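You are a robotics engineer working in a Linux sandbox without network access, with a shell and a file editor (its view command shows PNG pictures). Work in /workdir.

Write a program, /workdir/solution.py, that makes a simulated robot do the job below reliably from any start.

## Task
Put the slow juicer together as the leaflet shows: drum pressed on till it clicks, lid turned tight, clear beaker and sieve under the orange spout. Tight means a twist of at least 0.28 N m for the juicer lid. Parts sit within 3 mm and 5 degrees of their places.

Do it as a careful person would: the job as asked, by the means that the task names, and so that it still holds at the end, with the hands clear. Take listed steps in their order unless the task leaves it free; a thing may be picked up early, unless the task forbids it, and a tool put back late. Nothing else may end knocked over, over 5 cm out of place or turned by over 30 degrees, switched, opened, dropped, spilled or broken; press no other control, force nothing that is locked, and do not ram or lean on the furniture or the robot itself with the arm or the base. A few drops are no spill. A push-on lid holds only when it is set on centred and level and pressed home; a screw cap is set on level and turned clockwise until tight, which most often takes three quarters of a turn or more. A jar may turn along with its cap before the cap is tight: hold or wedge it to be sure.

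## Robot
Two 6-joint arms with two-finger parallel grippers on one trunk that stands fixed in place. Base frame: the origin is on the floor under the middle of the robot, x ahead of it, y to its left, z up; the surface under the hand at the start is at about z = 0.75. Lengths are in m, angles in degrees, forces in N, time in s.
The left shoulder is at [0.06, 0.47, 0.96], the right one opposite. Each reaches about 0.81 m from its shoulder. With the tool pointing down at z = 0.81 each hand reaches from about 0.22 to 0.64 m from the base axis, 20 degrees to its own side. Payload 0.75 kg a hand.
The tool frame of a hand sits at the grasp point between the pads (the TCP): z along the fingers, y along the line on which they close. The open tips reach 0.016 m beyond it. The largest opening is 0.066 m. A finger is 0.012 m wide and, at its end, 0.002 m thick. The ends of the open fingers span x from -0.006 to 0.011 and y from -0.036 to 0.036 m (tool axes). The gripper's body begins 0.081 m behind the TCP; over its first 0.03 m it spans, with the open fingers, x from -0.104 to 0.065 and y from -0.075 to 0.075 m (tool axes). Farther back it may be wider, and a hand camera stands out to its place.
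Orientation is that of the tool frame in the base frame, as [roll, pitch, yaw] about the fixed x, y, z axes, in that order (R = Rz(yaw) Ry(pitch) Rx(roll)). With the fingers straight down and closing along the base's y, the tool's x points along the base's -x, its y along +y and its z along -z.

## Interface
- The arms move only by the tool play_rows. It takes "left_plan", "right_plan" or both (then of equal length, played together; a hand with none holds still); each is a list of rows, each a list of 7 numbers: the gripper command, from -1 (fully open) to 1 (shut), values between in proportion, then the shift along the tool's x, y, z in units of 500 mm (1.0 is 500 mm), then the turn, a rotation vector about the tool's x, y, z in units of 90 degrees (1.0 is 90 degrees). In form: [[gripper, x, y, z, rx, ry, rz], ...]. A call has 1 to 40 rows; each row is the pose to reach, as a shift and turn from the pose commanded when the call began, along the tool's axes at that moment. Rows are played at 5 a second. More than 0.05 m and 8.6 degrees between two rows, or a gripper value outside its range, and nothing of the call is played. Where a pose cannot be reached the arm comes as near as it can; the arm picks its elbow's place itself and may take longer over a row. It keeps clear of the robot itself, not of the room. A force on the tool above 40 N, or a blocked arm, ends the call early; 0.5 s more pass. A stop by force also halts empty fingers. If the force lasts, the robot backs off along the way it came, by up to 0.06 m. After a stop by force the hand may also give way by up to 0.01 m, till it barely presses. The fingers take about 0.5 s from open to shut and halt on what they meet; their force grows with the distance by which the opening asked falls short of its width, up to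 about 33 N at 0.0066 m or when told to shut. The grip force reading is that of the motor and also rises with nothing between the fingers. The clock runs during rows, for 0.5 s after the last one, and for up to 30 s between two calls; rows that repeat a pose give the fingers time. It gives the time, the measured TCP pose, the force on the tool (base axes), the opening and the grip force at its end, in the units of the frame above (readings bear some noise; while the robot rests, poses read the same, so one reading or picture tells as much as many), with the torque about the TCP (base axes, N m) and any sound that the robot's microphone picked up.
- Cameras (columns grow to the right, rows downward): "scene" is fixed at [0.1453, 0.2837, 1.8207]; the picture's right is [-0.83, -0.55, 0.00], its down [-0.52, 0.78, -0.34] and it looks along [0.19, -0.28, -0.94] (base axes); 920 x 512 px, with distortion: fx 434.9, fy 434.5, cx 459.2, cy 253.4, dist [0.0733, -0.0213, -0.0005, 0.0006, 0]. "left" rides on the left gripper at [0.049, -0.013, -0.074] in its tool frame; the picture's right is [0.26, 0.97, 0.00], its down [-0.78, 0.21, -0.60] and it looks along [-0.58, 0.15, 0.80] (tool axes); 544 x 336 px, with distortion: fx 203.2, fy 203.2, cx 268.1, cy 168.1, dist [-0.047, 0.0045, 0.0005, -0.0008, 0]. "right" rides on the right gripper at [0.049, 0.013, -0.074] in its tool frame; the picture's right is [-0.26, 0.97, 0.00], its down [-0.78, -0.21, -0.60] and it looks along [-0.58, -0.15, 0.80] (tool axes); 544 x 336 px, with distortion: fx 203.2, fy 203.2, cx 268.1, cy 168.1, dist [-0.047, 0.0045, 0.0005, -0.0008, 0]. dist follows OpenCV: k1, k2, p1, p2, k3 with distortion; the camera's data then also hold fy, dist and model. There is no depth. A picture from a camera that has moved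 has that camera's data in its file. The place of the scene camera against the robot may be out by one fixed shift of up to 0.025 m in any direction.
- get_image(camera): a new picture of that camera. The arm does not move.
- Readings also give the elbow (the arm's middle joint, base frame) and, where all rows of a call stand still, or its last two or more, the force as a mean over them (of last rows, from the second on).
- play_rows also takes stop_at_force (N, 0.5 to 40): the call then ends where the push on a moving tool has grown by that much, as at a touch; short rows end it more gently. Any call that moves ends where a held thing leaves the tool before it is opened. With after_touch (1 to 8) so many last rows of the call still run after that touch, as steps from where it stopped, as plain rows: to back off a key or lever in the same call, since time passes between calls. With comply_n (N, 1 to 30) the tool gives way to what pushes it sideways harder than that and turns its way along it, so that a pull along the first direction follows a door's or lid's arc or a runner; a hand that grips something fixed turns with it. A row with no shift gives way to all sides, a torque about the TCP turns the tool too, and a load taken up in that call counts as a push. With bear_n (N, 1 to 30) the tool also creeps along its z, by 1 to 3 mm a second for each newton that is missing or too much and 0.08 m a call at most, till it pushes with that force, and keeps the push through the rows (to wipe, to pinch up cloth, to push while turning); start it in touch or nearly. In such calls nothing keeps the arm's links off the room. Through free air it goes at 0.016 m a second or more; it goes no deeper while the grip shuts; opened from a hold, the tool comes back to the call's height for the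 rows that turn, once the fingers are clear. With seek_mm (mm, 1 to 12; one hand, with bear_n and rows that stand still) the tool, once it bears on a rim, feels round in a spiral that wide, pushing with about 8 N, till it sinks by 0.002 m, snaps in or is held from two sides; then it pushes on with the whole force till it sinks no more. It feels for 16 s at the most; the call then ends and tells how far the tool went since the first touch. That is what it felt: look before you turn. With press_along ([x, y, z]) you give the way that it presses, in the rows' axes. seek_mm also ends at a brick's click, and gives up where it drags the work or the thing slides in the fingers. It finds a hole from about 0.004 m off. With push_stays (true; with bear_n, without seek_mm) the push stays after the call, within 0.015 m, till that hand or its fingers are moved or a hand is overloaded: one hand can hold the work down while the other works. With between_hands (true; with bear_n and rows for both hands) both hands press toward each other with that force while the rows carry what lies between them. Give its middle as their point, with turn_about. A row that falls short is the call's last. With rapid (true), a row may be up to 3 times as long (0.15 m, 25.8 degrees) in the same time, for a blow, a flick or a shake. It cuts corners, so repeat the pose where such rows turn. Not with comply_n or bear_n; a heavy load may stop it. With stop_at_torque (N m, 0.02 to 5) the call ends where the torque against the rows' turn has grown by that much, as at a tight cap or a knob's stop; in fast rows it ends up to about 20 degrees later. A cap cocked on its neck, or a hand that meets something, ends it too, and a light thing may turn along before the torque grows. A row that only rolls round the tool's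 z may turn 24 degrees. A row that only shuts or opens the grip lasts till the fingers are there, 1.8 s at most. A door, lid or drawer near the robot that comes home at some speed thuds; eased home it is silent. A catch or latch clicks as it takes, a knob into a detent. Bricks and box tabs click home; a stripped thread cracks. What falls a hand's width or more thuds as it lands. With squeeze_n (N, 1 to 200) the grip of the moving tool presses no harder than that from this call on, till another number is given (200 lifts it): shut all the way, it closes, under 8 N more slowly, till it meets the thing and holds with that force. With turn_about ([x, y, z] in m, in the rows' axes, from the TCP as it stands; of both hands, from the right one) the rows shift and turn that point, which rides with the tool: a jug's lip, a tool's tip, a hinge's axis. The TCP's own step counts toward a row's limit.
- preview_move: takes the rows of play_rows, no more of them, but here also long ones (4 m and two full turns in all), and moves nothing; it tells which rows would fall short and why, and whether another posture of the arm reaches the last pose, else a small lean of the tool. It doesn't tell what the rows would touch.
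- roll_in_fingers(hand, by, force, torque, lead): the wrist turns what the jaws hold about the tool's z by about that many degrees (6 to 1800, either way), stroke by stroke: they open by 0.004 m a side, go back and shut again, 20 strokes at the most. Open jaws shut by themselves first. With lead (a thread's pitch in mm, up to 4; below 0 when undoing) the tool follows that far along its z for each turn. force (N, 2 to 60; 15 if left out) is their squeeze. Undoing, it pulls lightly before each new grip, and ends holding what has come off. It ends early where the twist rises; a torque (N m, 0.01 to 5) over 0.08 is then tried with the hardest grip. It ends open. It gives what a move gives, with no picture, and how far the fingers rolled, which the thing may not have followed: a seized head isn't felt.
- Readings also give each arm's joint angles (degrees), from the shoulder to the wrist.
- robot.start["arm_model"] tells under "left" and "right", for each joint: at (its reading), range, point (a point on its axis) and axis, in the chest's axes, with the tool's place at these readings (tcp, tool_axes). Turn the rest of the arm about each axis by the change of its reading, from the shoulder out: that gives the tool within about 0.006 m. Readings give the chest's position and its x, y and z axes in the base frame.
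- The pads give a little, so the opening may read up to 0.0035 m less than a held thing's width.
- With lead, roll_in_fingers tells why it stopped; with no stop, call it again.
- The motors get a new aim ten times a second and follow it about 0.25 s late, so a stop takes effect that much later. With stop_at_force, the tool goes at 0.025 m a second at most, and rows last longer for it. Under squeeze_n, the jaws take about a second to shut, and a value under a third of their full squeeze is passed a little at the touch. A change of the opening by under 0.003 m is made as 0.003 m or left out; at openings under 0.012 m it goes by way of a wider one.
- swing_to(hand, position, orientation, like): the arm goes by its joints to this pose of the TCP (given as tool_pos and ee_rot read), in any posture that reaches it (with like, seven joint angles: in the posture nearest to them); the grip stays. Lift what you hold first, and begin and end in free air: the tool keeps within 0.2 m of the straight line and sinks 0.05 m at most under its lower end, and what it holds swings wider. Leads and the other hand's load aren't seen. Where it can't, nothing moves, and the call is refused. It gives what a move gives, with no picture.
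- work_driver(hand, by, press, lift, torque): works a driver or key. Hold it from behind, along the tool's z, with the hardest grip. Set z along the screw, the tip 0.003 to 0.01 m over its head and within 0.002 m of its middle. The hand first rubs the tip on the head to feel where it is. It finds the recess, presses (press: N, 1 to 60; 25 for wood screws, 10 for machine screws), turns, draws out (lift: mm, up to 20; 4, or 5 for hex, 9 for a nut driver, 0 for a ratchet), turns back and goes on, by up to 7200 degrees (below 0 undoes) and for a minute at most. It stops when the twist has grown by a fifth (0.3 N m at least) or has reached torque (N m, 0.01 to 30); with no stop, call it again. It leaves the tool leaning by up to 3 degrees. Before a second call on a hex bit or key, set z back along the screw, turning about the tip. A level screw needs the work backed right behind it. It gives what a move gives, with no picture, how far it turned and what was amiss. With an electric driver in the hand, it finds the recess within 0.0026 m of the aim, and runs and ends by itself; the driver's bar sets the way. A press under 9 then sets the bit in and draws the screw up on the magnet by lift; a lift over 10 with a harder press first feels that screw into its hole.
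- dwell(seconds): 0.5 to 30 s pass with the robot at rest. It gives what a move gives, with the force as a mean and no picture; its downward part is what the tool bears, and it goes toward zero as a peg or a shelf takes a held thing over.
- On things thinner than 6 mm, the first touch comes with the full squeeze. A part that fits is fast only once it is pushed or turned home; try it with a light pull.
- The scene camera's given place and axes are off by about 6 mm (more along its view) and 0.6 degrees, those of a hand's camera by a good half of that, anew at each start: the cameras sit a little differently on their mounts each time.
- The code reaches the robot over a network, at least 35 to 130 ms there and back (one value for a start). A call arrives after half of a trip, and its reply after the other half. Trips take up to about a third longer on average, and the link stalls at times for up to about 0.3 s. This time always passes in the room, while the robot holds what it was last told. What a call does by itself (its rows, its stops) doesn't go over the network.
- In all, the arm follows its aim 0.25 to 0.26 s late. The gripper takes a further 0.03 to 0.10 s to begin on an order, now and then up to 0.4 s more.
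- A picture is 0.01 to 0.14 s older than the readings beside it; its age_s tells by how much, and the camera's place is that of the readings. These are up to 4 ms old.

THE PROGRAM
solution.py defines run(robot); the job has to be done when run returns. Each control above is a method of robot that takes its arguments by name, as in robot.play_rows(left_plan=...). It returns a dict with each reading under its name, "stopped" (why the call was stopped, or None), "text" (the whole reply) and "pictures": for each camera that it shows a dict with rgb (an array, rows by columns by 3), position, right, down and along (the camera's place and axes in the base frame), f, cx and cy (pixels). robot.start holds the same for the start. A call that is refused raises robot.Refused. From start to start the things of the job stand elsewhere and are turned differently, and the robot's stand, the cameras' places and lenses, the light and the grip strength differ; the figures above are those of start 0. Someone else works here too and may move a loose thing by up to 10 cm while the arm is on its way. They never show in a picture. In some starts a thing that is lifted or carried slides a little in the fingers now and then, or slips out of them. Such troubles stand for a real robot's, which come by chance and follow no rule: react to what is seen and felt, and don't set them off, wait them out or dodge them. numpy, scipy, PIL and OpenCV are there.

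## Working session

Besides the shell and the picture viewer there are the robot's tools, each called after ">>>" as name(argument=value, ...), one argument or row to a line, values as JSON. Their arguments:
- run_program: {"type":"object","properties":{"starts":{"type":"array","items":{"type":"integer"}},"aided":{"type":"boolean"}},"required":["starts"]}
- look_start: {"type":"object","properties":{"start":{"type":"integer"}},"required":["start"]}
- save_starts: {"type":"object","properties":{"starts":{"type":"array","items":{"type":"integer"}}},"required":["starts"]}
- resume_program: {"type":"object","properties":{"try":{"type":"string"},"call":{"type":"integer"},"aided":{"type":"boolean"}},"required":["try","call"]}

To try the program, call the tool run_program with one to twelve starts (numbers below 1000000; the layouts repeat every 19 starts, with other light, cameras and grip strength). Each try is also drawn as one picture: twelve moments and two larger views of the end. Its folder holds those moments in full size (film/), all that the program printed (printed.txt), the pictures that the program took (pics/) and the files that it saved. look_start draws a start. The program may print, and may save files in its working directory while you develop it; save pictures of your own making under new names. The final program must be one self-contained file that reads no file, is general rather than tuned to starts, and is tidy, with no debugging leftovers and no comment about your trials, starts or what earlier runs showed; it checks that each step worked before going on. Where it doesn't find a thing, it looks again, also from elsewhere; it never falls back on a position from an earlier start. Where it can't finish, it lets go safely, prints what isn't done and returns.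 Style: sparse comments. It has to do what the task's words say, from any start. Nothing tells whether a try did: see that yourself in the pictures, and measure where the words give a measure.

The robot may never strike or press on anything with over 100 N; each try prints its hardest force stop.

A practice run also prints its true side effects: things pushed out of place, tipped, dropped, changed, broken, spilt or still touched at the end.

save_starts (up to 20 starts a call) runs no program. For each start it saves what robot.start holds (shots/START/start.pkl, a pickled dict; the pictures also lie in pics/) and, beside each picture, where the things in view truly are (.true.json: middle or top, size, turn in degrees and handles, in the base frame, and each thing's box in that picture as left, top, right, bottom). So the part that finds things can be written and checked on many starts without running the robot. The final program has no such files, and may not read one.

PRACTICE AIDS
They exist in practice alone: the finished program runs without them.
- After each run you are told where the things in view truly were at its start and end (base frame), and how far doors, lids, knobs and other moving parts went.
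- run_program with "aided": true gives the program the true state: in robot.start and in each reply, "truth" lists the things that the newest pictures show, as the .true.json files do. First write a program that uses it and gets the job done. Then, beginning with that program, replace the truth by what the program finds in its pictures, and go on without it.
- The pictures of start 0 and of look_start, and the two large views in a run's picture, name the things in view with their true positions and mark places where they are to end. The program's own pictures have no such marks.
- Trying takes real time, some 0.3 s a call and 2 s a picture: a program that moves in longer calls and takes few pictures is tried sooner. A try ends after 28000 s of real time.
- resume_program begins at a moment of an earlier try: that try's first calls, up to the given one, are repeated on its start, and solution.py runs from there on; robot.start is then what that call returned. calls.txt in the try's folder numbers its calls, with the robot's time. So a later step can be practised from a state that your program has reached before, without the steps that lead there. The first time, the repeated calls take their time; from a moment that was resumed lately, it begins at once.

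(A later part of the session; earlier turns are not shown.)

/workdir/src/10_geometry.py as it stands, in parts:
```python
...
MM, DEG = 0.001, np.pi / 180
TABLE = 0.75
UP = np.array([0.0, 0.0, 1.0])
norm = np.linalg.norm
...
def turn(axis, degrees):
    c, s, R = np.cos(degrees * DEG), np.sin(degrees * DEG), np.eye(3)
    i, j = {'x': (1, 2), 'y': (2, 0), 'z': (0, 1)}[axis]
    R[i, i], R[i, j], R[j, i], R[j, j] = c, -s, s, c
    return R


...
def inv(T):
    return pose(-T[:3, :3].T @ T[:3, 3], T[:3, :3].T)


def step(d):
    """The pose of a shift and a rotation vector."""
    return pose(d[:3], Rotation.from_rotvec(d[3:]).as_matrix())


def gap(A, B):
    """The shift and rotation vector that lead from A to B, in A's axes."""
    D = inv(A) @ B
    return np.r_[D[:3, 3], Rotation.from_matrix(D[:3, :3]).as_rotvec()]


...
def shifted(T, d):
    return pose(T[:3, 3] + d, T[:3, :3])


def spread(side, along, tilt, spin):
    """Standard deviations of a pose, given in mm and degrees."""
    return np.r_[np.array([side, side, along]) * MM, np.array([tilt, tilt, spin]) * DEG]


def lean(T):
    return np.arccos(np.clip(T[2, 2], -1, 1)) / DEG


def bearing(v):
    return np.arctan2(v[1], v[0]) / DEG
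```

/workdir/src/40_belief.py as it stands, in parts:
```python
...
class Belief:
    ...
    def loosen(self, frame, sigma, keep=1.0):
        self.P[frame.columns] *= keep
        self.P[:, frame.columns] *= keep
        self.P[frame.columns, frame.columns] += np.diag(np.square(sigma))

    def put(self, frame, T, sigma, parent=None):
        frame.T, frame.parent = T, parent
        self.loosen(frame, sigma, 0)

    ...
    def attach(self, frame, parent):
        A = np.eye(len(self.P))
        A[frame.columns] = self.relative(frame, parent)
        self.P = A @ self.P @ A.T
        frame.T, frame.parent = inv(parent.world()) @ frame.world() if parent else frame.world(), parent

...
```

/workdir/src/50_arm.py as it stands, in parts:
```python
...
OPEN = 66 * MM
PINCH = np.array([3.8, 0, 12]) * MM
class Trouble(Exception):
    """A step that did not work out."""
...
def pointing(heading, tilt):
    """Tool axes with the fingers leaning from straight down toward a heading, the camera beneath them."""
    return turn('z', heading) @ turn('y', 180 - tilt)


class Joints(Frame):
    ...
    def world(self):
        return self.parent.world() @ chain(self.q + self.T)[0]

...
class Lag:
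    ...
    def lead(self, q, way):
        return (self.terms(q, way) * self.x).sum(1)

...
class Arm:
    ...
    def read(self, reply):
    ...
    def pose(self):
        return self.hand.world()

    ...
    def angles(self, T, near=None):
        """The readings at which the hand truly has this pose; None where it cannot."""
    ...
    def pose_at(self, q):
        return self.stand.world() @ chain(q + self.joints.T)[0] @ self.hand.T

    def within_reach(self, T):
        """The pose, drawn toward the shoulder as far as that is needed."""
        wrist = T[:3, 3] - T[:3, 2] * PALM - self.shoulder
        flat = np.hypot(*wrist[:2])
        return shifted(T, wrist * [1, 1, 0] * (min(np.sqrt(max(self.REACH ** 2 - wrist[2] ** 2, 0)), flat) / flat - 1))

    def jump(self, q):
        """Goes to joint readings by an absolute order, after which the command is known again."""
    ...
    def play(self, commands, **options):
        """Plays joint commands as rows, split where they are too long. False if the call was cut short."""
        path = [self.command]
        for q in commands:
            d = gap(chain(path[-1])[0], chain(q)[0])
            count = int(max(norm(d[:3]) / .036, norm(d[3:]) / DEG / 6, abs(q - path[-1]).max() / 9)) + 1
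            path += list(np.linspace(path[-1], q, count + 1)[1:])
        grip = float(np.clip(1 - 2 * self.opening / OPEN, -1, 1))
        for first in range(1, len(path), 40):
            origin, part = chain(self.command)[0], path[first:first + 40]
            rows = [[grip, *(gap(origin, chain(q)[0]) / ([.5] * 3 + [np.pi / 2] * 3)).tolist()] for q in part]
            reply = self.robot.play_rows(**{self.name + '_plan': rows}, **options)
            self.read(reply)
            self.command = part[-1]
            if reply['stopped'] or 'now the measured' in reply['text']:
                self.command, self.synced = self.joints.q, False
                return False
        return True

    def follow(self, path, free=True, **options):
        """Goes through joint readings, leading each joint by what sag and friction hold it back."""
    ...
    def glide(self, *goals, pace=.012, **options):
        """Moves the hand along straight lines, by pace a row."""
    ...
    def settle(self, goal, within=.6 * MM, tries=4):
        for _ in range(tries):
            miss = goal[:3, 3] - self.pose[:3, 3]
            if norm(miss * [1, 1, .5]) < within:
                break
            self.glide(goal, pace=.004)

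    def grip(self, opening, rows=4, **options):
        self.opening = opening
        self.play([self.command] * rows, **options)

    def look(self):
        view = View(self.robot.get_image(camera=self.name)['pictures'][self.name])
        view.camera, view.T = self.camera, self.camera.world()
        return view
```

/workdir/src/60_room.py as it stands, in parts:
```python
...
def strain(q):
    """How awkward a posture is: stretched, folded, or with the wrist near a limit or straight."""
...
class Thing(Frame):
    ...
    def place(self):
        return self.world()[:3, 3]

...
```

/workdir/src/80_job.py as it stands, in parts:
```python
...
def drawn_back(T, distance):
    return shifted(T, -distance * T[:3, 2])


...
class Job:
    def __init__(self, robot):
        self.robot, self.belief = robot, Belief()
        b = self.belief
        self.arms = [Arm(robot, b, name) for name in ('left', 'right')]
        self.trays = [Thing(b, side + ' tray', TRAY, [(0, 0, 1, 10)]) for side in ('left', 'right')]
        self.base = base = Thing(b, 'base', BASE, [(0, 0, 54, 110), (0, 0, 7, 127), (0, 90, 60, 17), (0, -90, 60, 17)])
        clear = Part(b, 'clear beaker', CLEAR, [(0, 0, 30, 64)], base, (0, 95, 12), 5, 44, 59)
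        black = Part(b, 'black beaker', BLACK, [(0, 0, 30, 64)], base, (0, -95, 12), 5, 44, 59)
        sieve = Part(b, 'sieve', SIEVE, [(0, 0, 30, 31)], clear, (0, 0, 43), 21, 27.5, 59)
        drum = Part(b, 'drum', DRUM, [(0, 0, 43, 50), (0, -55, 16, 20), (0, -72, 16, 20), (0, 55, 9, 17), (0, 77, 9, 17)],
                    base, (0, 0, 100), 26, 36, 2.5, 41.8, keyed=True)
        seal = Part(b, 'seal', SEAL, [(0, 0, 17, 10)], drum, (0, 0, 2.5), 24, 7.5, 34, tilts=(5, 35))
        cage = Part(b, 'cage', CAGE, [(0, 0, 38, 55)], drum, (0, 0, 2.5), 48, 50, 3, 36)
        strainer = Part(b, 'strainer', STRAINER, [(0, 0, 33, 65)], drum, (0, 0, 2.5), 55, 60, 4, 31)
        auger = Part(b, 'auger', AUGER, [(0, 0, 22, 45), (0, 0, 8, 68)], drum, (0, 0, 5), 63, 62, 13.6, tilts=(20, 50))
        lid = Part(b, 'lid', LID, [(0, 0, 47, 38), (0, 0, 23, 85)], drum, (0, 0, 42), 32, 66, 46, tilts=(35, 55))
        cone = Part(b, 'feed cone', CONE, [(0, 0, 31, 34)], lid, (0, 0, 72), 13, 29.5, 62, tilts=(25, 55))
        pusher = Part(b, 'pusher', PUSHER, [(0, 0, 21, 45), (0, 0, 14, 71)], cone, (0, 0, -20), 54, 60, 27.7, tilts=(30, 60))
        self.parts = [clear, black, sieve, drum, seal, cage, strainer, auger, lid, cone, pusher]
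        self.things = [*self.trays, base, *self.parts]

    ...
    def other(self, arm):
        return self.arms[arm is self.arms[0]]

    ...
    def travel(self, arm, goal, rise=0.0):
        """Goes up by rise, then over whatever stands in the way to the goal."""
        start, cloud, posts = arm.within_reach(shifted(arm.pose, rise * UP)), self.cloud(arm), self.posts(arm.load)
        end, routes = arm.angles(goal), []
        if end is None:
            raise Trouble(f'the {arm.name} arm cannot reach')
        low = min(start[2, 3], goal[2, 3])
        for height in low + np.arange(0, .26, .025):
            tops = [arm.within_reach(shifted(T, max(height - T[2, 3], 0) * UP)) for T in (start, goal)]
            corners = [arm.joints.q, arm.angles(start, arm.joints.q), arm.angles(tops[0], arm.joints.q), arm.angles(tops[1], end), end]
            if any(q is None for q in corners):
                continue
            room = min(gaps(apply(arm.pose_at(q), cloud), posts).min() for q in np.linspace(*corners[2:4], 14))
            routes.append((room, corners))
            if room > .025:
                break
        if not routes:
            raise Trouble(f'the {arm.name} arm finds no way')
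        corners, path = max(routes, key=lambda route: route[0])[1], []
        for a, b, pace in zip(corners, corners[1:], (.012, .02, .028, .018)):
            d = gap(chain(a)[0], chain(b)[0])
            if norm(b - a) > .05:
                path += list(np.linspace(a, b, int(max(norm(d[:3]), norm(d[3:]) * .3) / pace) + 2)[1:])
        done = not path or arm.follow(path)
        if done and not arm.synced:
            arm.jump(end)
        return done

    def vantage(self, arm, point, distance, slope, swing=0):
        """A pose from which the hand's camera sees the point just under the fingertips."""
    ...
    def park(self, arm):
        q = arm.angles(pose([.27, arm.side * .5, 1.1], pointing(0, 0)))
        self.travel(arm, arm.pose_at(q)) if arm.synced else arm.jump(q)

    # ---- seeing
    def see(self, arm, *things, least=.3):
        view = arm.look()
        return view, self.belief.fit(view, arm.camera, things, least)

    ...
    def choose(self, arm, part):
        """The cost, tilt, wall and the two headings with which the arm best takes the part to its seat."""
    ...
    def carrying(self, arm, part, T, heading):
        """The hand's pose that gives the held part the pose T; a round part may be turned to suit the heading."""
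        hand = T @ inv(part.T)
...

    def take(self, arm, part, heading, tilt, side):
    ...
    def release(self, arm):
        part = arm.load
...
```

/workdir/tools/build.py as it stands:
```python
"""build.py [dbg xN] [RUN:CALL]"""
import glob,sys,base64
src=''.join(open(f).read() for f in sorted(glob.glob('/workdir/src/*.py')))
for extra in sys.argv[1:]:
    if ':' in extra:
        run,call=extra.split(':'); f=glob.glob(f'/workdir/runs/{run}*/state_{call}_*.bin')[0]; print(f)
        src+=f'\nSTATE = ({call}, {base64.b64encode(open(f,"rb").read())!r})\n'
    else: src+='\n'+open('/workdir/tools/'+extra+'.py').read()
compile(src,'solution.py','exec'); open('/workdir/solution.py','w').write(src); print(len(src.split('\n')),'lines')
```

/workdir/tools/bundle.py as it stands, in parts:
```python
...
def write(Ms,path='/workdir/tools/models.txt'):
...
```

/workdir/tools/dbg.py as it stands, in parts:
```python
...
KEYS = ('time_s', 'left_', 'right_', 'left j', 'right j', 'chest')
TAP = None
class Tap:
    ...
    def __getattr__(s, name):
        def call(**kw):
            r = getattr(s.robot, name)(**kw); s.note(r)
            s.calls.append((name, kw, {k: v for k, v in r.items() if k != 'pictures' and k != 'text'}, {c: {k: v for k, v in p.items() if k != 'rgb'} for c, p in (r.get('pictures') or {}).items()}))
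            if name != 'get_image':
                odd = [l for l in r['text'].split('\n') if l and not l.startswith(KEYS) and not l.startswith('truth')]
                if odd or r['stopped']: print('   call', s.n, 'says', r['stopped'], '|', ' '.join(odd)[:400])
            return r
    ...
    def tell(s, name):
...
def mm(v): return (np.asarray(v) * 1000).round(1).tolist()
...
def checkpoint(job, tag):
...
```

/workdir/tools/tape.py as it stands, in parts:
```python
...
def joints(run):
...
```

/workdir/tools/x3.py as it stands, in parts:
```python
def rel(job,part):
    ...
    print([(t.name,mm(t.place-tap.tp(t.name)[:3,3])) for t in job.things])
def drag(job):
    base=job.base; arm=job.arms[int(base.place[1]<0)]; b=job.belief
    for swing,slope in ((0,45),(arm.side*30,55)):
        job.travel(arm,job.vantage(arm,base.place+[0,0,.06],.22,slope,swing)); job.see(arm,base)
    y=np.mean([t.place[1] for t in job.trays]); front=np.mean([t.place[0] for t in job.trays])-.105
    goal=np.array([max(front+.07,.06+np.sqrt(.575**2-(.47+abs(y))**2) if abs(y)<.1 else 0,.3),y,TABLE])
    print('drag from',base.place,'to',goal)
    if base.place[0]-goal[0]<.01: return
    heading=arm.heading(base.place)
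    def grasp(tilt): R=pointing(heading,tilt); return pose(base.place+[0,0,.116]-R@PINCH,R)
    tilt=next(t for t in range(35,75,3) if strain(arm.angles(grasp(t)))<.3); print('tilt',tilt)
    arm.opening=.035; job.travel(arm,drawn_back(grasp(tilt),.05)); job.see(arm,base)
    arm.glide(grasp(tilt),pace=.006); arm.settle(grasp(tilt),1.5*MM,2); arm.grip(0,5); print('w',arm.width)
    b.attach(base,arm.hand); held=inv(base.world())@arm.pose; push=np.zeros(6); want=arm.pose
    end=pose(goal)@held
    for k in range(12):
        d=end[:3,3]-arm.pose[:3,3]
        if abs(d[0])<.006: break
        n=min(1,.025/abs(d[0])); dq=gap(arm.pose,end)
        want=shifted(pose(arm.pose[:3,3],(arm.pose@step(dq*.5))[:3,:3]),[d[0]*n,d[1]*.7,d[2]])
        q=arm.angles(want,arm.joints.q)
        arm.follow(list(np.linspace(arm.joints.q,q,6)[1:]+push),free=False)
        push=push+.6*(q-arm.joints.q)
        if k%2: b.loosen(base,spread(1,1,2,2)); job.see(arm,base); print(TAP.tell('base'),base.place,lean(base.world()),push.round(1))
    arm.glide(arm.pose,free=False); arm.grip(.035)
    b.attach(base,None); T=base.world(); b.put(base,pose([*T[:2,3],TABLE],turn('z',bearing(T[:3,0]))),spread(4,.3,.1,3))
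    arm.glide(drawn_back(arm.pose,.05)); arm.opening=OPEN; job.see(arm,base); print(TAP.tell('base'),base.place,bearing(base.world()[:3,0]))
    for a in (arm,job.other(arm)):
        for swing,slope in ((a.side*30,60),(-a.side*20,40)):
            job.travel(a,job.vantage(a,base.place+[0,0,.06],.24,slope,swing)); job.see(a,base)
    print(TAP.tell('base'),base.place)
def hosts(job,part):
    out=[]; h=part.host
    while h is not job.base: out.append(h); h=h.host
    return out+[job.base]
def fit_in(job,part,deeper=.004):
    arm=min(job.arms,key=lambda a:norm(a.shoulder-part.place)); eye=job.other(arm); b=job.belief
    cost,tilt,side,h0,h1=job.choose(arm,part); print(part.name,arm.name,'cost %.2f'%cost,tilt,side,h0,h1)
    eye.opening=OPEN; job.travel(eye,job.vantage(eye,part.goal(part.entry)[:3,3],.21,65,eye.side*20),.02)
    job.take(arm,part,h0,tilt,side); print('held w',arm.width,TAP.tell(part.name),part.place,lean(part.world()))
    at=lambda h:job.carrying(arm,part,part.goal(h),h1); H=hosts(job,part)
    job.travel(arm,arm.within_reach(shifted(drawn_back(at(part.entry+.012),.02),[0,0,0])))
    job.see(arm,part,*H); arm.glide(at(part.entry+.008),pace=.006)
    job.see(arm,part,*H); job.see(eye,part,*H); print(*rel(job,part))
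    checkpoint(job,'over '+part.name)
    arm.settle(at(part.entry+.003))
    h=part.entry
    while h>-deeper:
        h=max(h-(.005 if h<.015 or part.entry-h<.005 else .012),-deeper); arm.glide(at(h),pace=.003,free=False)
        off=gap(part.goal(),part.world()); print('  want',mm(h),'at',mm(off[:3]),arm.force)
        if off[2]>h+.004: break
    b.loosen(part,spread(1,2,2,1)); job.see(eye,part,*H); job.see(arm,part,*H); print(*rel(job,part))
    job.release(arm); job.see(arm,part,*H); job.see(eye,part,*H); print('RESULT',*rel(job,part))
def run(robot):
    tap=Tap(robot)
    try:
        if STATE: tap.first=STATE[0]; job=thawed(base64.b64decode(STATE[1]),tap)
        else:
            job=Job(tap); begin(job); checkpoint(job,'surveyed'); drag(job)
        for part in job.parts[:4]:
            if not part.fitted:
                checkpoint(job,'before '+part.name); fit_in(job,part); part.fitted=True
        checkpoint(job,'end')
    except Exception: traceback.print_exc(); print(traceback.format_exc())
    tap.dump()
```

```bash
cd /workdir && cut -c1-260 runs/010_start5/printed.txt | sed 's/stops so far: [0-9]*//' | grep -v 'says None | *$' | head -190
```

```text
     move 4 l 10 by [158.3, -189.5, -114.8] miss [-0.2, 0.5, -2.2] [ 0.1   0.27  0.07 -0.1   0.06  0.14] F [-2.1, 0.3, -2.0] w 66.0
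   fit 5 l left tray 107/0.63 d21.4
   fit 5 l clear beaker 208/0.48 d5.6
   fit 5 l sieve 121/0.78 d4.7
   fit 5 l drum 316/0.57 d3.5
   fit 5 l seal 85/0.88 d2.8
   fit 5 l cage 193/0.76 d2.6
     move 6 l 6 by [-24.3, 61.8, -66.5] miss [1.5, 0.2, 2.0] [ 0.06  0.05 -0.5   0.07  0.46  0.14] F [-0.7, -0.6, -0.3] w 66.0
   fit 7 l left tray 106/0.59 d0.8
   fit 7 l clear beaker 396/0.55 d1.0
   fit 7 l sieve 108/0.86 d0.6
   fit 7 l drum 340/0.69 d0.2
   fit 7 l seal 0/0.00 d0.0
   fit 7 l cage 332/0.81 d0.2
     move 8 l 13 by [16.1, -75.3, -1.9] miss [0.4, 0.6, -1.1] [-0.01  0.05  0.13  0.22 -0.34 -0.1 ] F [0.6, -1.3, 0.2] w 66.0
   fit 9 l left tray 99/0.66 d0.3
   fit 9 l clear beaker 0/0.00 d0.0
   fit 9 l sieve 53/0.82 d0.5
   fit 9 l drum 308/0.72 d1.0
   fit 9 l seal 87/0.84 d0.4
   fit 9 l cage 306/0.80 d0.3
     move 10 r 10 by [153.7, 195.4, -114.3] miss [3.8, 1.2, -2.7] [-0.1   0.97 -0.84  0.09  0.07 -0.24] F [1.4, 0.1, -0.7] w 66.0
   fit 11 r right tray 86/0.63 d9.8
   fit 11 r black beaker 140/0.81 d6.7
   fit 11 r strainer 179/0.76 d3.8
   fit 11 r auger 114/0.59 d3.6
   fit 11 r lid 168/0.71 d2.7
   fit 11 r feed cone 139/0.93 d2.0
   fit 11 r pusher 47/0.80 d1.2
     move 12 r 6 by [-31.0, -64.0, -68.2] miss [-1.5, -0.9, -0.7] [-0.1  -0.19  0.37  0.08 -0.11 -0.02] F [3.2, 0.9, -0.1] w 66.0
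   fit 13 r right tray 75/0.53 d1.8
   fit 13 r black beaker 134/0.79 d0.3
   fit 13 r strainer 160/0.76 d0.5
   fit 13 r auger 9/0.00 d0.0
   fit 13 r lid 170/0.70 d0.5
   fit 13 r feed cone 131/0.92 d0.2
   fit 13 r pusher 83/0.85 d0.4
     move 14 r 13 by [19.8, 72.9, -2.4] miss [-4.1, -1.5, 0.4] [ 0.09 -0.64  0.73 -0.28  0.12  0.26] F [-4.2, -1.6, -0.1] w 66.0
   fit 15 r right tray 76/0.46 d0.5
   fit 15 r black beaker 86/0.84 d0.7
   fit 15 r strainer 264/0.86 d0.4
   fit 15 r auger 83/0.71 d0.2
   fit 15 r lid 237/0.73 d0.5
   fit 15 r feed cone 127/0.93 d0.3
   fit 15 r pusher 0/0.00 d0.0
[('left tray', [1.4, 1.1, 0.0]), ('right tray', [1.7, 0.8, -0.6]), ('base', [-0.0, -0.0, 0.0]), ('clear beaker', [1.9, 0.8, -0.3]), ('black beaker', [1.5, 0.1, 0.1]), ('sieve', [1.6, 0.7, 0.5]), ('drum', [1.8, -0.9, 0.1]), ('seal', [1.5, -0.2, -0.2]), ('cage',
== [15] surveyed  cpu 3
     move 16 l 10 by [90.2, -249.5, 16.7] miss [-1.1, -1.6, 2.6] [-0.12 -0.23  0.01 -0.2  -0.05  0.62] F [3.2, -3.8, 0.2] w 66.0
   fit 17 l base 475/0.84 d2.6
     move 18 l 7 by [-30.8, -12.3, -15.5] miss [-1.6, 1.1, -3.1] [ 0.02 -0.06  0.57 -0.23 -0.17 -0.13] F [-3.5, 3.4, -2.3] w 66.0
   fit 19 l base 573/0.85 d0.8
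drag from [0.549 0.005 0.75 ] to [0.409 0.003 0.75 ]
tilt 35
     move 20 l 6 by [48.5, 2.1, 0.8] miss [-2.4, 1.5, -4.1] [-0.1  -0.    0.53  0.31  0.2  -0.66] F [-1.2, 2.1, -2.0] w 35.0
   fit 21 l base 383/0.81 d0.6
     move 22 l 9 by [24.0, -20.9, -36.6] miss [1.0, -1.0, 0.4] [-0.02  0.3  -0.63  0.07  0.25 -0.02] F [5.4, -5.8, 0.6] w 35.0
w 0.0116
     move 24 l 5 by [-24.6, -1.3, -0.3] miss [13.1, 9.2, 0.1] [ 1.32  0.25 -0.14  0.2  -1.04  0.25] F [13.3, -10.3, 0.8] w 11.6
     move 25 l 5 by [-32.6, -11.7, -0.5] miss [22.5, 15.8, 1.5] [ 2.25  0.47 -0.76  0.83 -0.79  0.26] F [9.6, -1.6, 0.7] w 11.6
   fit 26 l base 315/0.80 d1.5
([0.53, 0.015, 0.814], [0.75, 0.879], -88.0, 1) [0.532 0.016 0.752] 1.7995834918549902 [-1.7 -0.3  0.5 -0.5  0.7 -0.2]
     move 27 l 5 by [-41.4, -19.9, -2.5] miss [30.0, 22.3, 3.4] [ 3.18  0.32 -0.84  0.98 -0.6   0.68] F [16.9, -7.9, -1.6] w 11.8
     move 28 l 5 by [-49.6, -27.3, -4.9] miss [35.9, 28.2, 5.0] [ 3.94 -0.06 -0.45  1.37 -0.65  0.36] F [11.9, 0.0, -2.0] w 11.8
   fit 29 l base 340/0.77 d3.5
([0.507, 0.017, 0.815], [0.75, 0.881], -88.0, 3) [0.509 0.019 0.753] 2.8611562131812347 [-3.4 -0.1  0.6 -1.1  0.7 -0.4]
     move 30 l 5 by [-56.4, -33.3, -6.7] miss [43.3, 32.9, 6.7] [ 4.85 -0.13 -0.66  1.24 -0.37  0.64] F [14.5, 0.0, 0.9] w 11.8
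     move 31 l 5 by [-63.5, -37.7, -8.3] miss [50.2, 36.3, 10.1] [ 5.55 -0.45 -0.66  1.87 -0.41  0.19] F [15.7, 2.0, 2.7] w 12.0
   fit 32 l base 362/0.75 d5.1
([0.483, 0.015, 0.817], [0.749, 0.885], -88.0, 5) [0.487 0.017 0.755] 4.962521224375375 [-5.   0.3  0.6 -1.6  0.4 -0.3]
     move 33 l 5 by [-70.6, -40.1, -12.9] miss [59.4, 40.4, 16.0] [ 6.63 -0.97 -0.74  1.68 -0.41  1.05] F [16.2, 3.6, 6.8] w 12.7
     move 34 l 5 by [-79.0, -43.8, -20.5] miss [60.3, 38.3, 21.2] [ 6.63 -1.6  -0.59  2.1  -0.31 -0.03] F [12.4, 8.5, 9.2] w 13.2
   fit 35 l base 386/0.41 d1.7
([0.461, 0.008, 0.823], [0.748, 0.899], -90.0, 13) [0.456 0.01  0.758] 4.12702816860797 [-6.4  1.2  0.6 -1.9  0.4 -0.3]
     move 36 l 5 by [-82.7, -39.4, -26.1] miss [61.0, 32.4, 24.7] [ 6.47 -1.69 -1.01  2.29 -0.29 -0.51] F [15.6, 6.7, 13.9] w 13.0
     move 37 l 5 by [-72.9, -32.2, -28.6] miss [61.0, 29.1, 27.9] [ 6.38 -1.95 -1.16  2.3  -0.29 -0.27] F [12.5, 5.6, 12.5] w 12.7
   fit 38 l base 352/0.46 d3.3
([0.428, -0.006, 0.823], [0.748, 0.899], -96.0, 14) [ 0.424 -0.002  0.755] 4.066639045682567 [-6.4  1.8  1.  -2.2  0.3  0.2]
     move 39 l 1 by [-0.0, -0.0, -0.0] miss [3.1, 3.1, -2.7] [ 0.47  0.18  0.23 -0.08 -0.35 -0.  ] F [7.8, -8.3, -7.8] w 12.0
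     move 41 l 5 by [-22.8, 19.5, 39.9] miss [-0.3, -0.5, -0.7] [-0.17  0.11  0.01  0.65 -0.06 -0.72] F [0.1, 0.1, -2.0] w 34.9
   fit 42 l base 465/0.85 d10.0
([0.434, -0.004, 0.813], [0.75, 0.876], -97.0, 0) [ 0.431 -0.001  0.75 ] -7.645848779835701
     move 43 l 4 by [-43.6, 10.3, 8.6] miss [1.2, -1.2, 1.9] [ 0.12 -0.01 -0.31 -0.18 -0.09 -0.17] F [0.8, -0.4, -1.0] w 65.9
   fit 44 l base 522/0.84 d0.7
     move 45 l 11 by [68.2, 5.1, 30.5] miss [-1.6, 1.4, -0.8] [-0.01 -0.23  0.49 -0.    0.04  0.14] F [-4.8, 4.9, -3.5] w 65.9
   fit 46 l base 383/0.83 d1.0
     move 47 r 10 by [-67.4, 252.3, 13.0] miss [-2.2, 0.5, -1.0] [ 0.13 -0.09  0.26  0.29 -0.29 -0.3 ] F [-0.2, -1.1, 0.2] w 66.0
   fit 48 r base 527/0.87 d4.7
     move 49 r 11 by [75.0, -16.9, 28.8] miss [-8.9, -1.0, -9.4] [ 0.79  0.11  1.31 -0.59  0.25 -0.13] F [-13.6, -12.5, -6.4] w 66.0
   fit 50 r base 339/0.91 d0.9
([0.434, -0.004, 0.813], [0.75, 0.876], -97.0, 0) [ 0.434 -0.001  0.75 ]
== [50] before clear beaker  cpu 5
clear beaker left cost 0.17 20 0 -30 -60
   call 51 says None | right hand out of reach, approached as far as the arm can: row 10 (row 10: the arm would meet the other arm; short by 0.005 m and 3.0 degrees)
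     move 51 r 18 by [-63.4, 133.6, -69.4] miss [42.7, -63.8, 60.3] [-12.45 -11.72   3.48  23.99   3.81 -52.76] F [-7.2, -12.6, 4.5] w 66.0
     move 52 l 14 by [-52.0, 374.2, -76.9] miss [2.1, 1.9, 2.4] [ 0.31 -0.27 -0.2   0.09 -0.07  0.29] F [1.1, -0.2, 0.9] w 65.9
   fit 53 l clear beaker 399/0.69 d1.3
     move 54 l 4 by [10.2, -6.6, -39.0] miss [-0.6, 0.4, -0.3] [ 0.07 -0.01  0.09  0.01  0.01 -0.35] F [-2.9, 1.3, 0.8] w 65.9
   fit 55 l clear beaker 451/0.71 d0.5
     move 56 l 1 by [1.6, -0.4, -2.4] miss [-0.8, -0.8, -0.1] [-0.21 -0.07  0.11  0.17 -0.05 -0.41] F [-0.6, -0.6, 0.3] w 65.9
     move 57 l 1 by [0.7, 0.8, 0.1] miss [-0.5, -0.9, -0.1] [-0.21 -0.02  0.05  0.14 -0.   -0.29] F [0.8, 0.4, -0.2] w 65.9
     move 58 l 7 by [10.7, -3.7, -31.1] miss [0.4, 0.8, -1.6] [ 0.2   0.4  -0.13 -0.4  -0.02  0.51] F [2.2, 0.8, -2.7] w 65.9
     move 59 l 1 by [-0.5, -0.9, 1.6] miss [-0.1, 0.9, -0.0] [ 0.12 -0.04  0.05  0.13 -0.05 -0.11] F [1.6, 0.1, -0.8] w 65.9
     move 61 l 5 by [-0.4, -0.6, 25.0] miss [-0.8, 0.2, -0.4] [-0.05 -0.06  0.15  0.24 -0.09 -0.01] F [0.5, -0.1, -2.2] w 57.8
   fit 62 l clear beaker 472/0.71 d1.3
held w 0.0578 ([0.387, 0.415, 0.811], [0.779, 0.843], -90.0, 0) [0.388 0.416 0.779] 0.1360512439840443
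     move 63 l 23 by [56.4, -313.6, 20.7] miss [-1.4, -0.3, -1.1] [-0.06  0.08  0.06 -0.23  0.14  0.53] F [-1.4, 0.6, -1.1] w 57.8
   fit 64 l clear beaker 473/0.73 d0.1; base 387/0.64 d1.0
     move 65 l 4 by [6.0, -6.6, -21.3] miss [0.9, -0.1, 1.0] [ 0.12 -0.06 -0.05 -0.27 -0.07  0.18] F [1.4, -1.3, 0.1] w 57.8
   fit 66 l clear beaker 474/0.72 d0.0; base 378/0.62 d0.3
   fit 67 r clear beaker 181/0.35 d3.2; base 457/0.47 d3.4
clear beaker true [2.4, 95.0, 26.0] 0 -120.0 belief [1.1, 94.5, 25.9] 0.1
== [67] over clear beaker  cpu 6
     move 68 l 2 by [-1.0, 0.5, -5.9] miss [1.0, 0.9, 0.4] [ 0.09 -0.07  0.04  0.19 -0.07  0.31] F [-0.8, 1.8, -0.2] w 57.8
     move 69 l 1 by [-1.0, -0.9, -0.5] miss [-0.7, -0.6, 0.5] [-0.06 -0.08  0.08 -0.2  -0.03 -0.1 ] F [1.1, -1.0, -0.6] w 57.8
     move 70 l 1 by [0.7, 0.6, -0.5] miss [0.4, -0.3, 0.8] [-0.07 -0.02 -0.16  0.34  0.11 -0.27] F [-0.6, 1.2, 0.0] w 57.8
     move 71 l 1 by [-0.4, 0.3, -0.8] miss [-0.7, -0.0, -0.7] [-0.05  0.01  0.14 -0.03 -0.11  0.09] F [-1.1, 0.7, -0.6] w 57.8
     move 72 l 3 by [0.8, 0.1, -7.3] miss [-0.7, 0.0, 0.3] [-0.05 -0.11  0.14  0.01 -0.02 -0.1 ] F [-2.4, 2.8, -0.5] w 57.8
  want 0.0 at [-0.7, -0.1, 0.3] [-2.4  2.8 -0.5]
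     move 73 l 2 by [0.8, 0.0, -4.3] miss [0.3, -1.2, 4.1] [ 0.02 -0.46  0.1  -0.45 -0.1   0.51] F [-1.1, -0.5, 1.8] w 57.8
  want -4.0 at [0.7, -1.6, 0.1] [-1.1 -0.5  1.8]
   fit 74 r clear beaker 180/0.39 d2.2; base 440/0.46 d0.3
   fit 75 l clear beaker 477/0.69 d1.7; base 390/0.62 d0.2
clear beaker true [1.6, 93.9, 12.0] 0 -120.0 belief [0.4, 93.9, 12.0] 0.4
     move 77 l 9 by [-9.9, 14.5, 46.8] miss [0.3, -1.5, -2.8] [-0.08  0.47 -0.2  -0.17 -0.26 -0.12] F [1.8, -1.6, -0.8] w 66.0
   fit 78 l clear beaker 434/0.67 d1.0; base 379/0.66 d0.4
   fit 79 r clear beaker 272/0.34 d0.6; base 491/0.46 d0.2
RESULT clear beaker true [1.6, 93.9, 12.0] 0 -120.0 belief [0.1, 94.5, 12.4] 0.4
== [79] before black beaker  cpu 7
black beaker right cost 0.01 20 0 10 50
   call 80 says None | left hand out of reach, approached as far as the arm can: row 10 (row 10: the arm would meet the other arm; short by 0.003 m and 1.0 degrees) the left wrist leant on something, up to 10 N
     move 80 l 17 by [-106.8, -152.1, 10.6] miss [107.9, 141.7, 44.3] [ 27.32 -10.62   2.36 -42.71   7.58  78.93] F [-2.5, 10.0, -0.1] w 66.0
   call 81 says stopped in row 4 (left hand): the arm was blocked (hand on the other arm); the commanded pose is now the measured one | right hand out of reach, approached as far as the arm can: row 3 (row 3: the arm is stretched; short by 0.007 m and 2.0 degr
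     move 81 r 16 by [80.1, -430.3, -57.6] miss [-52.8, 431.5, 57.3] [ 52.14  45.36 -90.5  -17.16  57.52  17.64] F [5.8, 8.6, 2.7] w 66.0
   fit 82 r black beaker 0/0.00 d0.0
     move 84 r 38 by [65.0, -429.1, -93.6] miss [11.6, 1.9, 6.9] [-0.26  0.26 -1.65  1.61 -0.28 -1.1 ] F [2.7, -0.2, -2.2] w 66.0
   fit 85 r black beaker 227/0.74 d1.3
     move 86 r 4 by [-10.5, -1.3, -8.5] miss [1.6, 6.0, 2.0] [ 0.5  -0.02 -0.38  1.15  0.14 -1.1 ] F [-4.1, 0.1, -1.8] w 66.0
     move 87 r 2 by [-1.6, -6.0, -2.0] miss [2.6, 0.1, 2.2] [-0.16 -0.09 -0.27  0.59 -0.14 -0.3 ] F [2.4, 0.4, -1.0] w 66.0
     move 88 r 7 by [8.6, 1.7, -33.2] miss [2.5, 4.9, 3.2] [ 0.39 -0.23 -0.23  1.09 -0.22 -0.86] F [-2.0, -0.1, 0.4] w 66.0
     move 89 r 2 by [-2.5, -4.9, -3.3] miss [1.5, 0.1, -0.7] [-0.14  0.25 -0.17  0.71 -0.26 -0.65] F [0.7, 0.4, -1.9] w 66.0
     move 90 r 1 by [-1.5, -0.1, 0.7] miss [2.9, 4.1, 4.4] [ 0.33 -0.4  -0.19  0.86 -0.29 -0.89] F [0.7, -0.7, -0.4] w 66.0
     move 92 r 5 by [0.1, -0.0, 24.8] miss [-0.4, 0.6, -1.5] [ 0.02  0.22 -0.04  0.28  0.03 -0.2 ] F [0.0, -0.9, -2.8] w 56.8
   fit 93 r black beaker 241/0.72 d3.5
held w 0.0568 ([0.496, -0.411, 0.809], [0.777, 0.841], -91.0, 0) [ 0.499 -0.408  0.778] 0.07395588193869318
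     move 94 r 22 by [-75.3, 304.5, 22.4] miss [1.2, 2.3, 3.4] [ 0.34 -0.17 -0.34 -0.99 -0.1   0.65] F [1.8, 2.3, -0.7] w 56.8
   fit 96 r black beaker 242/0.73 d0.1; base 239/0.81 d0.6
     move 97 r 4 by [4.0, 4.2, -22.7] miss [0.2, -4.6, -7.1] [-0.09  0.69  0.07 -1.28  0.29  1.02] F [1.8, -0.7, 0.4] w 56.8
   fit 98 r black beaker 239/0.69 d0.1; base 215/0.77 d0.3
   fit 99 l black beaker 21/0.58 d4.0; base 393/0.16 d3.6
black beaker true [0.2, -99.7, 17.0] 1 -51.0 belief [0.6, -100.7, 18.1] 1.2
== [99] over black beaker  cpu 8
     move 100 r 2 by [-0.1, 4.5, 1.9] miss [-0.3, -2.6, -1.8] [-0.04 -0.06  0.45 -0.58 -0.21  0.4 ] F [-0.6, -1.1, 0.3] w 56.8
     move 101 r 1 by [0.3, 2.6, 1.8] miss [-1.0, -0.3, -2.9] [ 0.21  0.23  0.18 -0.67 -0.24  0.61] F [-2.3, 0.6, -0.2] w 56.8
     move 102 r 1 by [1.0, 0.3, 2.9] miss [0.4, -1.0, -2.0] [-0.    0.22 -0.   -0.46 -0.03  0.35] F [0.1, 1.7, -1.0] w 56.8
     move 103 r 1 by [-0.4, 1.0, 2.0] miss [0.5, -0.8, -1.9] [ 0.02  0.24 -0.06 -0.53  0.    0.52] F [1.5, 2.3, -1.1] w 56.8
     move 104 r 3 by [-0.4, 0.9, -6.0] miss [0.8, 0.8, 0.6] [ 0.05  0.   -0.08 -0.18 -0.22  0.35] F [2.7, 3.7, 1.3] w 56.8
  want 0.0 at [0.9, 1.2, 0.7] [2.7 3.7 1.3]
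     move 105 r 2 by [-0.8, -0.8, -4.6] miss [1.2, 1.0, 4.5] [ 0.03 -0.55  0.17 -0.14 -0.42  0.39] F [-3.1, -1.8, 3.0] w 56.8
  want -4.0 at [1.5, 1.9, 0.6] [-3.1 -1.8  3. ]
   fit 106 l black beaker 10/0.00 d0.0; base 392/0.00 d0.0
   fit 107 r black beaker 245/0.69 d0.8; base 254/0.77 d0.2
black beaker true [0.4, -93.6, 12.0] 0 -52.0 belief [0.9, -93.7, 12.6] 0.1
     move 109 r 9 by [-12.1, -14.2, 46.1] miss [2.6, -3.0, -3.4] [-0.18  0.43 -0.09 -1.09 -0.02  0.9 ] F [1.3, 0.1, -1.3] w 66.0
   fit 110 r black beaker 222/0.73 d1.7; base 272/0.81 d0.3
   fit 111 l black beaker 49/0.39 d0.4; base 393/0.16 d0.2
RESULT black beaker true [0.4, -93.6, 12.0] 0 -52.0 belief [-0.4, -94.9, 13.1] 0.7
== [111] before sieve  cpu 8
sieve left cost 2.74 20 0 -50 -60
     move 112 r 10 by [-28.7, 150.0, 50.7] miss [-1.3, 1.8, -0.8] [ 0.23  0.25 -0.27 -0.12  0.14  0.05] F [-1.7, -0.7, -0.6] w 66.0
   call 113 says None | left hand out of reach, approached as far as the arm can: row 7 (row 7: the arm is stretched; short by 0.016 m and 3.0 degrees) 
     move 113 l 10 by [-67.6, 242.0, -53.0] miss [213.9, -142.5, 69.3] [ -12.86   59.22 -117.51   24.81   67.72  -26.68] F [-5.9, 3.0, 0.6] w 66.0
   fit 114 l sieve 0/0.00 d0.0
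   call 115 says None | left hand out of reach, approached as far as the arm can: row 1 (row 1: the arm is stretched; short by 0.037 m and 2.0 degrees) 
     move 115 l 23 by [-201.9, 128.0, -122.4] miss [201.1, -127.6, 119.7] [ -10.58   48.72 -117.1    33.07   77.75  -34.08] F [-4.1, 2.5, 0.2] w 66.0
   fit 116 l sieve 0/0.00 d0.0
   call 117 says None | left hand out of reach, approached as far as the arm can: row 1 (row 1: the arm is stretched; short by 0.039 m and 3.0 degrees) 
     move 119 l 68 by [-200.4, 126.8, -122.6] miss [84.4, -38.4, 56.7] [ -4.49   8.11 -30.63  25.83  26.15 -25.99] F [1.8, -0.2, 1.6] w 66.0
     move 120 l 28 by [-84.6, 38.3, -56.7] miss [82.6, -37.9, 58.8] [ -4.69   7.38 -29.88  26.29  25.67 -26.4 ] F [1.3, -0.2, 1.2] w 66.0
     move 121 l 24 by [-78.8, 34.0, -73.5] miss [75.6, -28.9, 51.3] [ -3.81   6.28 -27.72  29.77  25.56 -29.39] F [0.0, 0.9, -3.9] w 66.0
     move 122 l 25 by [-75.6, 28.9, -51.3] miss [79.0, -27.5, 63.2] [ -3.57   4.51 -27.3   29.95  24.98 -29.49] F [-5.8, 1.9, -1.4] w 66.0
     move 123 l 28 by [-79.0, 27.5, -63.2] miss [77.8, -26.3, 62.2] [ -3.53   4.5  -27.1   30.12  25.05 -29.95] F [-3.9, 0.4, -3.5] w 66.0
     move 125 l 6 by [-0.2, -0.4, 25.0] miss [79.4, -45.9, 62.2] [ -3.44  16.75 -40.85   6.55  28.95  -3.95] F [6.2, -2.6, 2.5] w 0.0
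   fit 126 l sieve 0/0.00 d0.0
held w 0.0 ([0.387, 0.32, 0.769], [0.754, 0.785], -90.0, 0) [0.465 0.29  0.85 ] 7.278454749250202
   call 127 says None | left hand out of reach, approached as far as the arm can: row 2 (row 2: the arm is stretched; short by 0.008 m and 0.0 degrees) 
     move 127 l 10 by [-42.0, -176.7, 17.5] miss [81.9, 154.0, 17.5] [ 15.82   7.17 -17.96   3.47  16.34   9.96] F [-5.5, 3.1, -0.9] w 0.0
   fit 128 l sieve 0/0.00 d0.0; clear beaker 349/0.00 d0.0; base 284/0.00 d0.0
Traceback (most recent call last):
  File "solution.py", line 1044, in run
    checkpoint(job,'before '+part.name); fit_in(job,part); part.fitted=True
```

View /workdir/runs/010_start5/film.png

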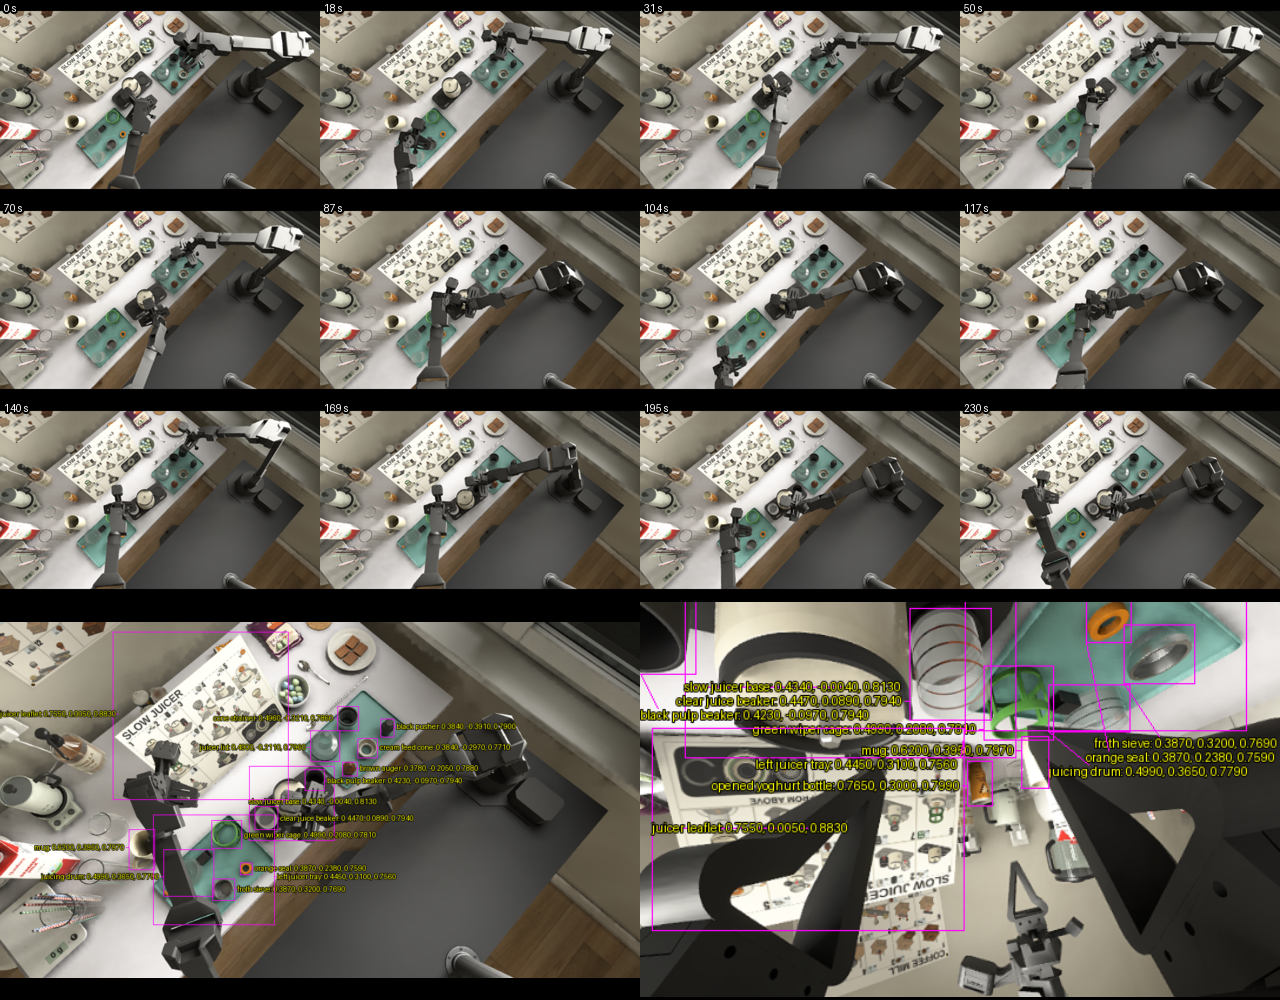

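```bash
cd /workdir && python3 - <<'E'
import re
s=open('src/50_arm.py').read()
s=s.replace("if reply['stopped'] or 'now the measured' in reply['text']:","if reply['stopped'] or 'now the measured' in reply['text'] or 'out of reach' in reply['text']:")
open('src/50_arm.py','w').write(s)
s=open('src/80_job.py').read()
s=s.replace("""        done = not path or arm.follow(path)
        if done and not arm.synced:
            arm.jump(end)
        return done
""","""        if path and not arm.follow(path):
            raise Trouble(f'the {arm.name} arm was held up')
        if not arm.synced:
            arm.jump(end)
""")
s=s.replace("(0, 95, 12)","(0, 94.5, 12)").replace("(0, -95, 12)","(0, -94.5, 12)")
s=s.replace("        self.travel(arm, arm.pose_at(q)) if arm.synced else arm.jump(q)\n","""        if norm(q - arm.joints.q) > 5:
            self.travel(arm, arm.pose_at(q), .02) if self.base.T is not None else arm.jump(q)
""")
open('src/80_job.py','w').write(s)
s=open('tools/dbg.py').read()
s=s.replace("if l and not l.startswith(KEYS) and not l.startswith('truth')]","if l and not l.startswith(KEYS) and not l.startswith(('truth', 'stops so far'))]")
open('tools/dbg.py','w').write(s)
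s=open('tools/x3.py').read()
a=s.index('def drag(job)'); b=s.index('def hosts(')
s=s[:a]+'''def drag(job):
    base=job.base; arm=job.arms[int(base.place[1]<0)]; b=job.belief; job.park(job.other(arm))
    for swing,slope in ((0,45),(-arm.side*30,55)):
        job.travel(arm,job.vantage(arm,base.place+[0,0,.06],.22,slope,swing)); job.see(arm,base)
    y=np.mean([t.place[1] for t in job.trays]); front=np.mean([t.place[0] for t in job.trays])-.105
    goal=np.array([max(front+.07,.06+np.sqrt(.575**2-(.47+abs(y))**2) if abs(y)<.1 else 0,.3),y,TABLE])
    print('drag from',base.place,'to',goal)
    if base.place[0]-goal[0]>.01:
        heading=-arm.side*75
        def grasp(tilt): R=pointing(heading,tilt); return pose(base.place+[0,0,.107]-arm.side*.0457*R[:,1]-R@PINCH,R)
        tilt=next(t for t in range(30,75,3) if strain(arm.angles(shifted(grasp(t),UP*.02)))<.3); print('tilt',tilt)
        arm.opening=.024; job.travel(arm,drawn_back(grasp(tilt),.045)); job.see(arm,base)
        arm.glide(grasp(tilt),pace=.006); arm.settle(grasp(tilt),1.5*MM,2); arm.grip(0,5); print('w',arm.width)
        b.attach(base,arm.hand); start=arm.pose; end=pose(goal)@inv(base.world())@start; bias=np.zeros(3); d=gap(start,end)
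        n=int(norm(d[:3])/.025)+1; last=start
        for share in [0,0,0,*np.arange(1,n+1)/n,1]:
            want=shifted(start@step(d*share),.003*UP)
            path=[arm.angles(shifted(last@step(gap(last,want)*k/4),bias),arm.joints.q) for k in range(1,5)]; last=want
            arm.play([q+arm.lag.lead(q,0) for q in path+path[-1:]])
            miss=want[:3,3]-arm.pose[:3,3]; bias=np.clip(bias+miss*[.6,.6,1.2],-.03,.03)
            b.loosen(base,spread(1,1,1,1)); job.see(arm,base); print(TAP.tell('base'),base.place,round(lean(base.world()),1),'miss',mm(miss),'bias',mm(bias),arm.force,arm.width)
        arm.glide(shifted(arm.pose,-.003*UP),free=False); arm.grip(.024)
        b.attach(base,None); T=base.world(); b.put(base,pose([*T[:2,3],TABLE],turn('z',bearing(T[:3,0]))),spread(4,.3,.1,3))
        arm.glide(drawn_back(arm.pose,.05)); arm.opening=OPEN; job.see(arm,base); print(TAP.tell('base'),base.place,bearing(base.world()[:3,0]))
    for a in (job.arms if arm.side>0 else job.arms[::-1]):
        job.park(job.other(a))
        for swing,slope in ((a.side*30,60),(-a.side*20,40)):
            job.travel(a,job.vantage(a,base.place+[0,0,.06],.24,slope,swing)); job.see(a,base)
    print(TAP.tell('base'),base.place)
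'''+s[b:]
a=s.index('def fit_in('); b=s.index('def run(')
s=s[:a]+'''def down(arm): return (arm.pose[:3,:3].T@-UP).tolist()
def fit_in(job,part,deeper=.004):
    arm=min(job.arms,key=lambda a:norm(a.shoulder-part.place)); eye=job.other(arm); b=job.belief
    cost,tilt,side,h0,h1=job.choose(arm,part); print(part.name,arm.name,'cost %.2f'%cost,tilt,side,h0,h1)
    job.park(eye)
    job.take(arm,part,h0,tilt,side); print('held w',arm.width,TAP.tell(part.name),part.place,lean(part.world()))
    watch=job.parts.index(part)>2
    if watch: eye.opening=OPEN; job.travel(eye,job.vantage(eye,part.goal(part.entry/2)[:3,3],.25,75,eye.side*20),.02)
    at=lambda h:job.carrying(arm,part,part.goal(h),h1); H=hosts(job,part)
    job.travel(arm,arm.within_reach(shifted(drawn_back(at(part.entry+.012),.02),[0,0,0])))
    job.see(arm,part,*H); arm.glide(at(part.entry+.008),pace=.006)
    job.see(arm,part,*H); print(*rel(job,part))
    job.now=(arm,part,h1,watch); checkpoint(job,'over '+part.name); lower(job)
def lower(job,deeper=.004):
    arm,part,h1,watch=job.now; eye=job.other(arm); b=job.belief
    at=lambda h:job.carrying(arm,part,part.goal(h),h1); H=hosts(job,part)
    arm.settle(at(part.entry+.003),1*MM,2)
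    h=part.entry
    if part.name=='seal': deeper=-.018
    while h>-deeper:
        h=max(h-(.005 if h<.015 or part.entry-h<.005 else .012),-deeper); arm.glide(at(h),pace=.003,free=False)
        off=gap(part.goal(),part.world()); print('  want',mm(h),'at',mm(off[:3]),arm.force)
        if off[2]>h+.004: break
    b.loosen(part,spread(1,2,2,1)); job.see(arm,part,*H); print(*rel(job,part))
    if watch: eye.look()
    if part.name=='drum':
        for f in (8,16,24,30):
            arm.play([arm.command]*12,bear_n=f,press_along=down(arm)); arm.command=arm.joints.q; print('press',f,arm.force,mm(gap(part.goal(),part.world())[:3]))
            eye.look(); print(*rel(job,part))
            if 'click' in arm.reply['text']: break
        arm.synced=False
    job.release(arm)
    if part.name=='seal': b.put(part,part.goal(),spread(1.5,5,4,1))
    job.see(arm,part,*H)
    if watch: eye.look()
    print('RESULT',*rel(job,part)); part.fitted=True; job.now=None
'''+s[b:]
s=s.replace("job.parts[:4]","job.parts[:8]").replace("        for part in job.parts","        if getattr(job,'now',None): lower(job)\n        for part in job.parts").replace("fit_in(job,part); part.fitted=True","fit_in(job,part)").replace("traceback.print_exc(); print(traceback.format_exc())","print(traceback.format_exc())")
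open('tools/x3.py','w').write(s)
E
python3 tools/build.py dbg x3
```

```text
1066 lines
```

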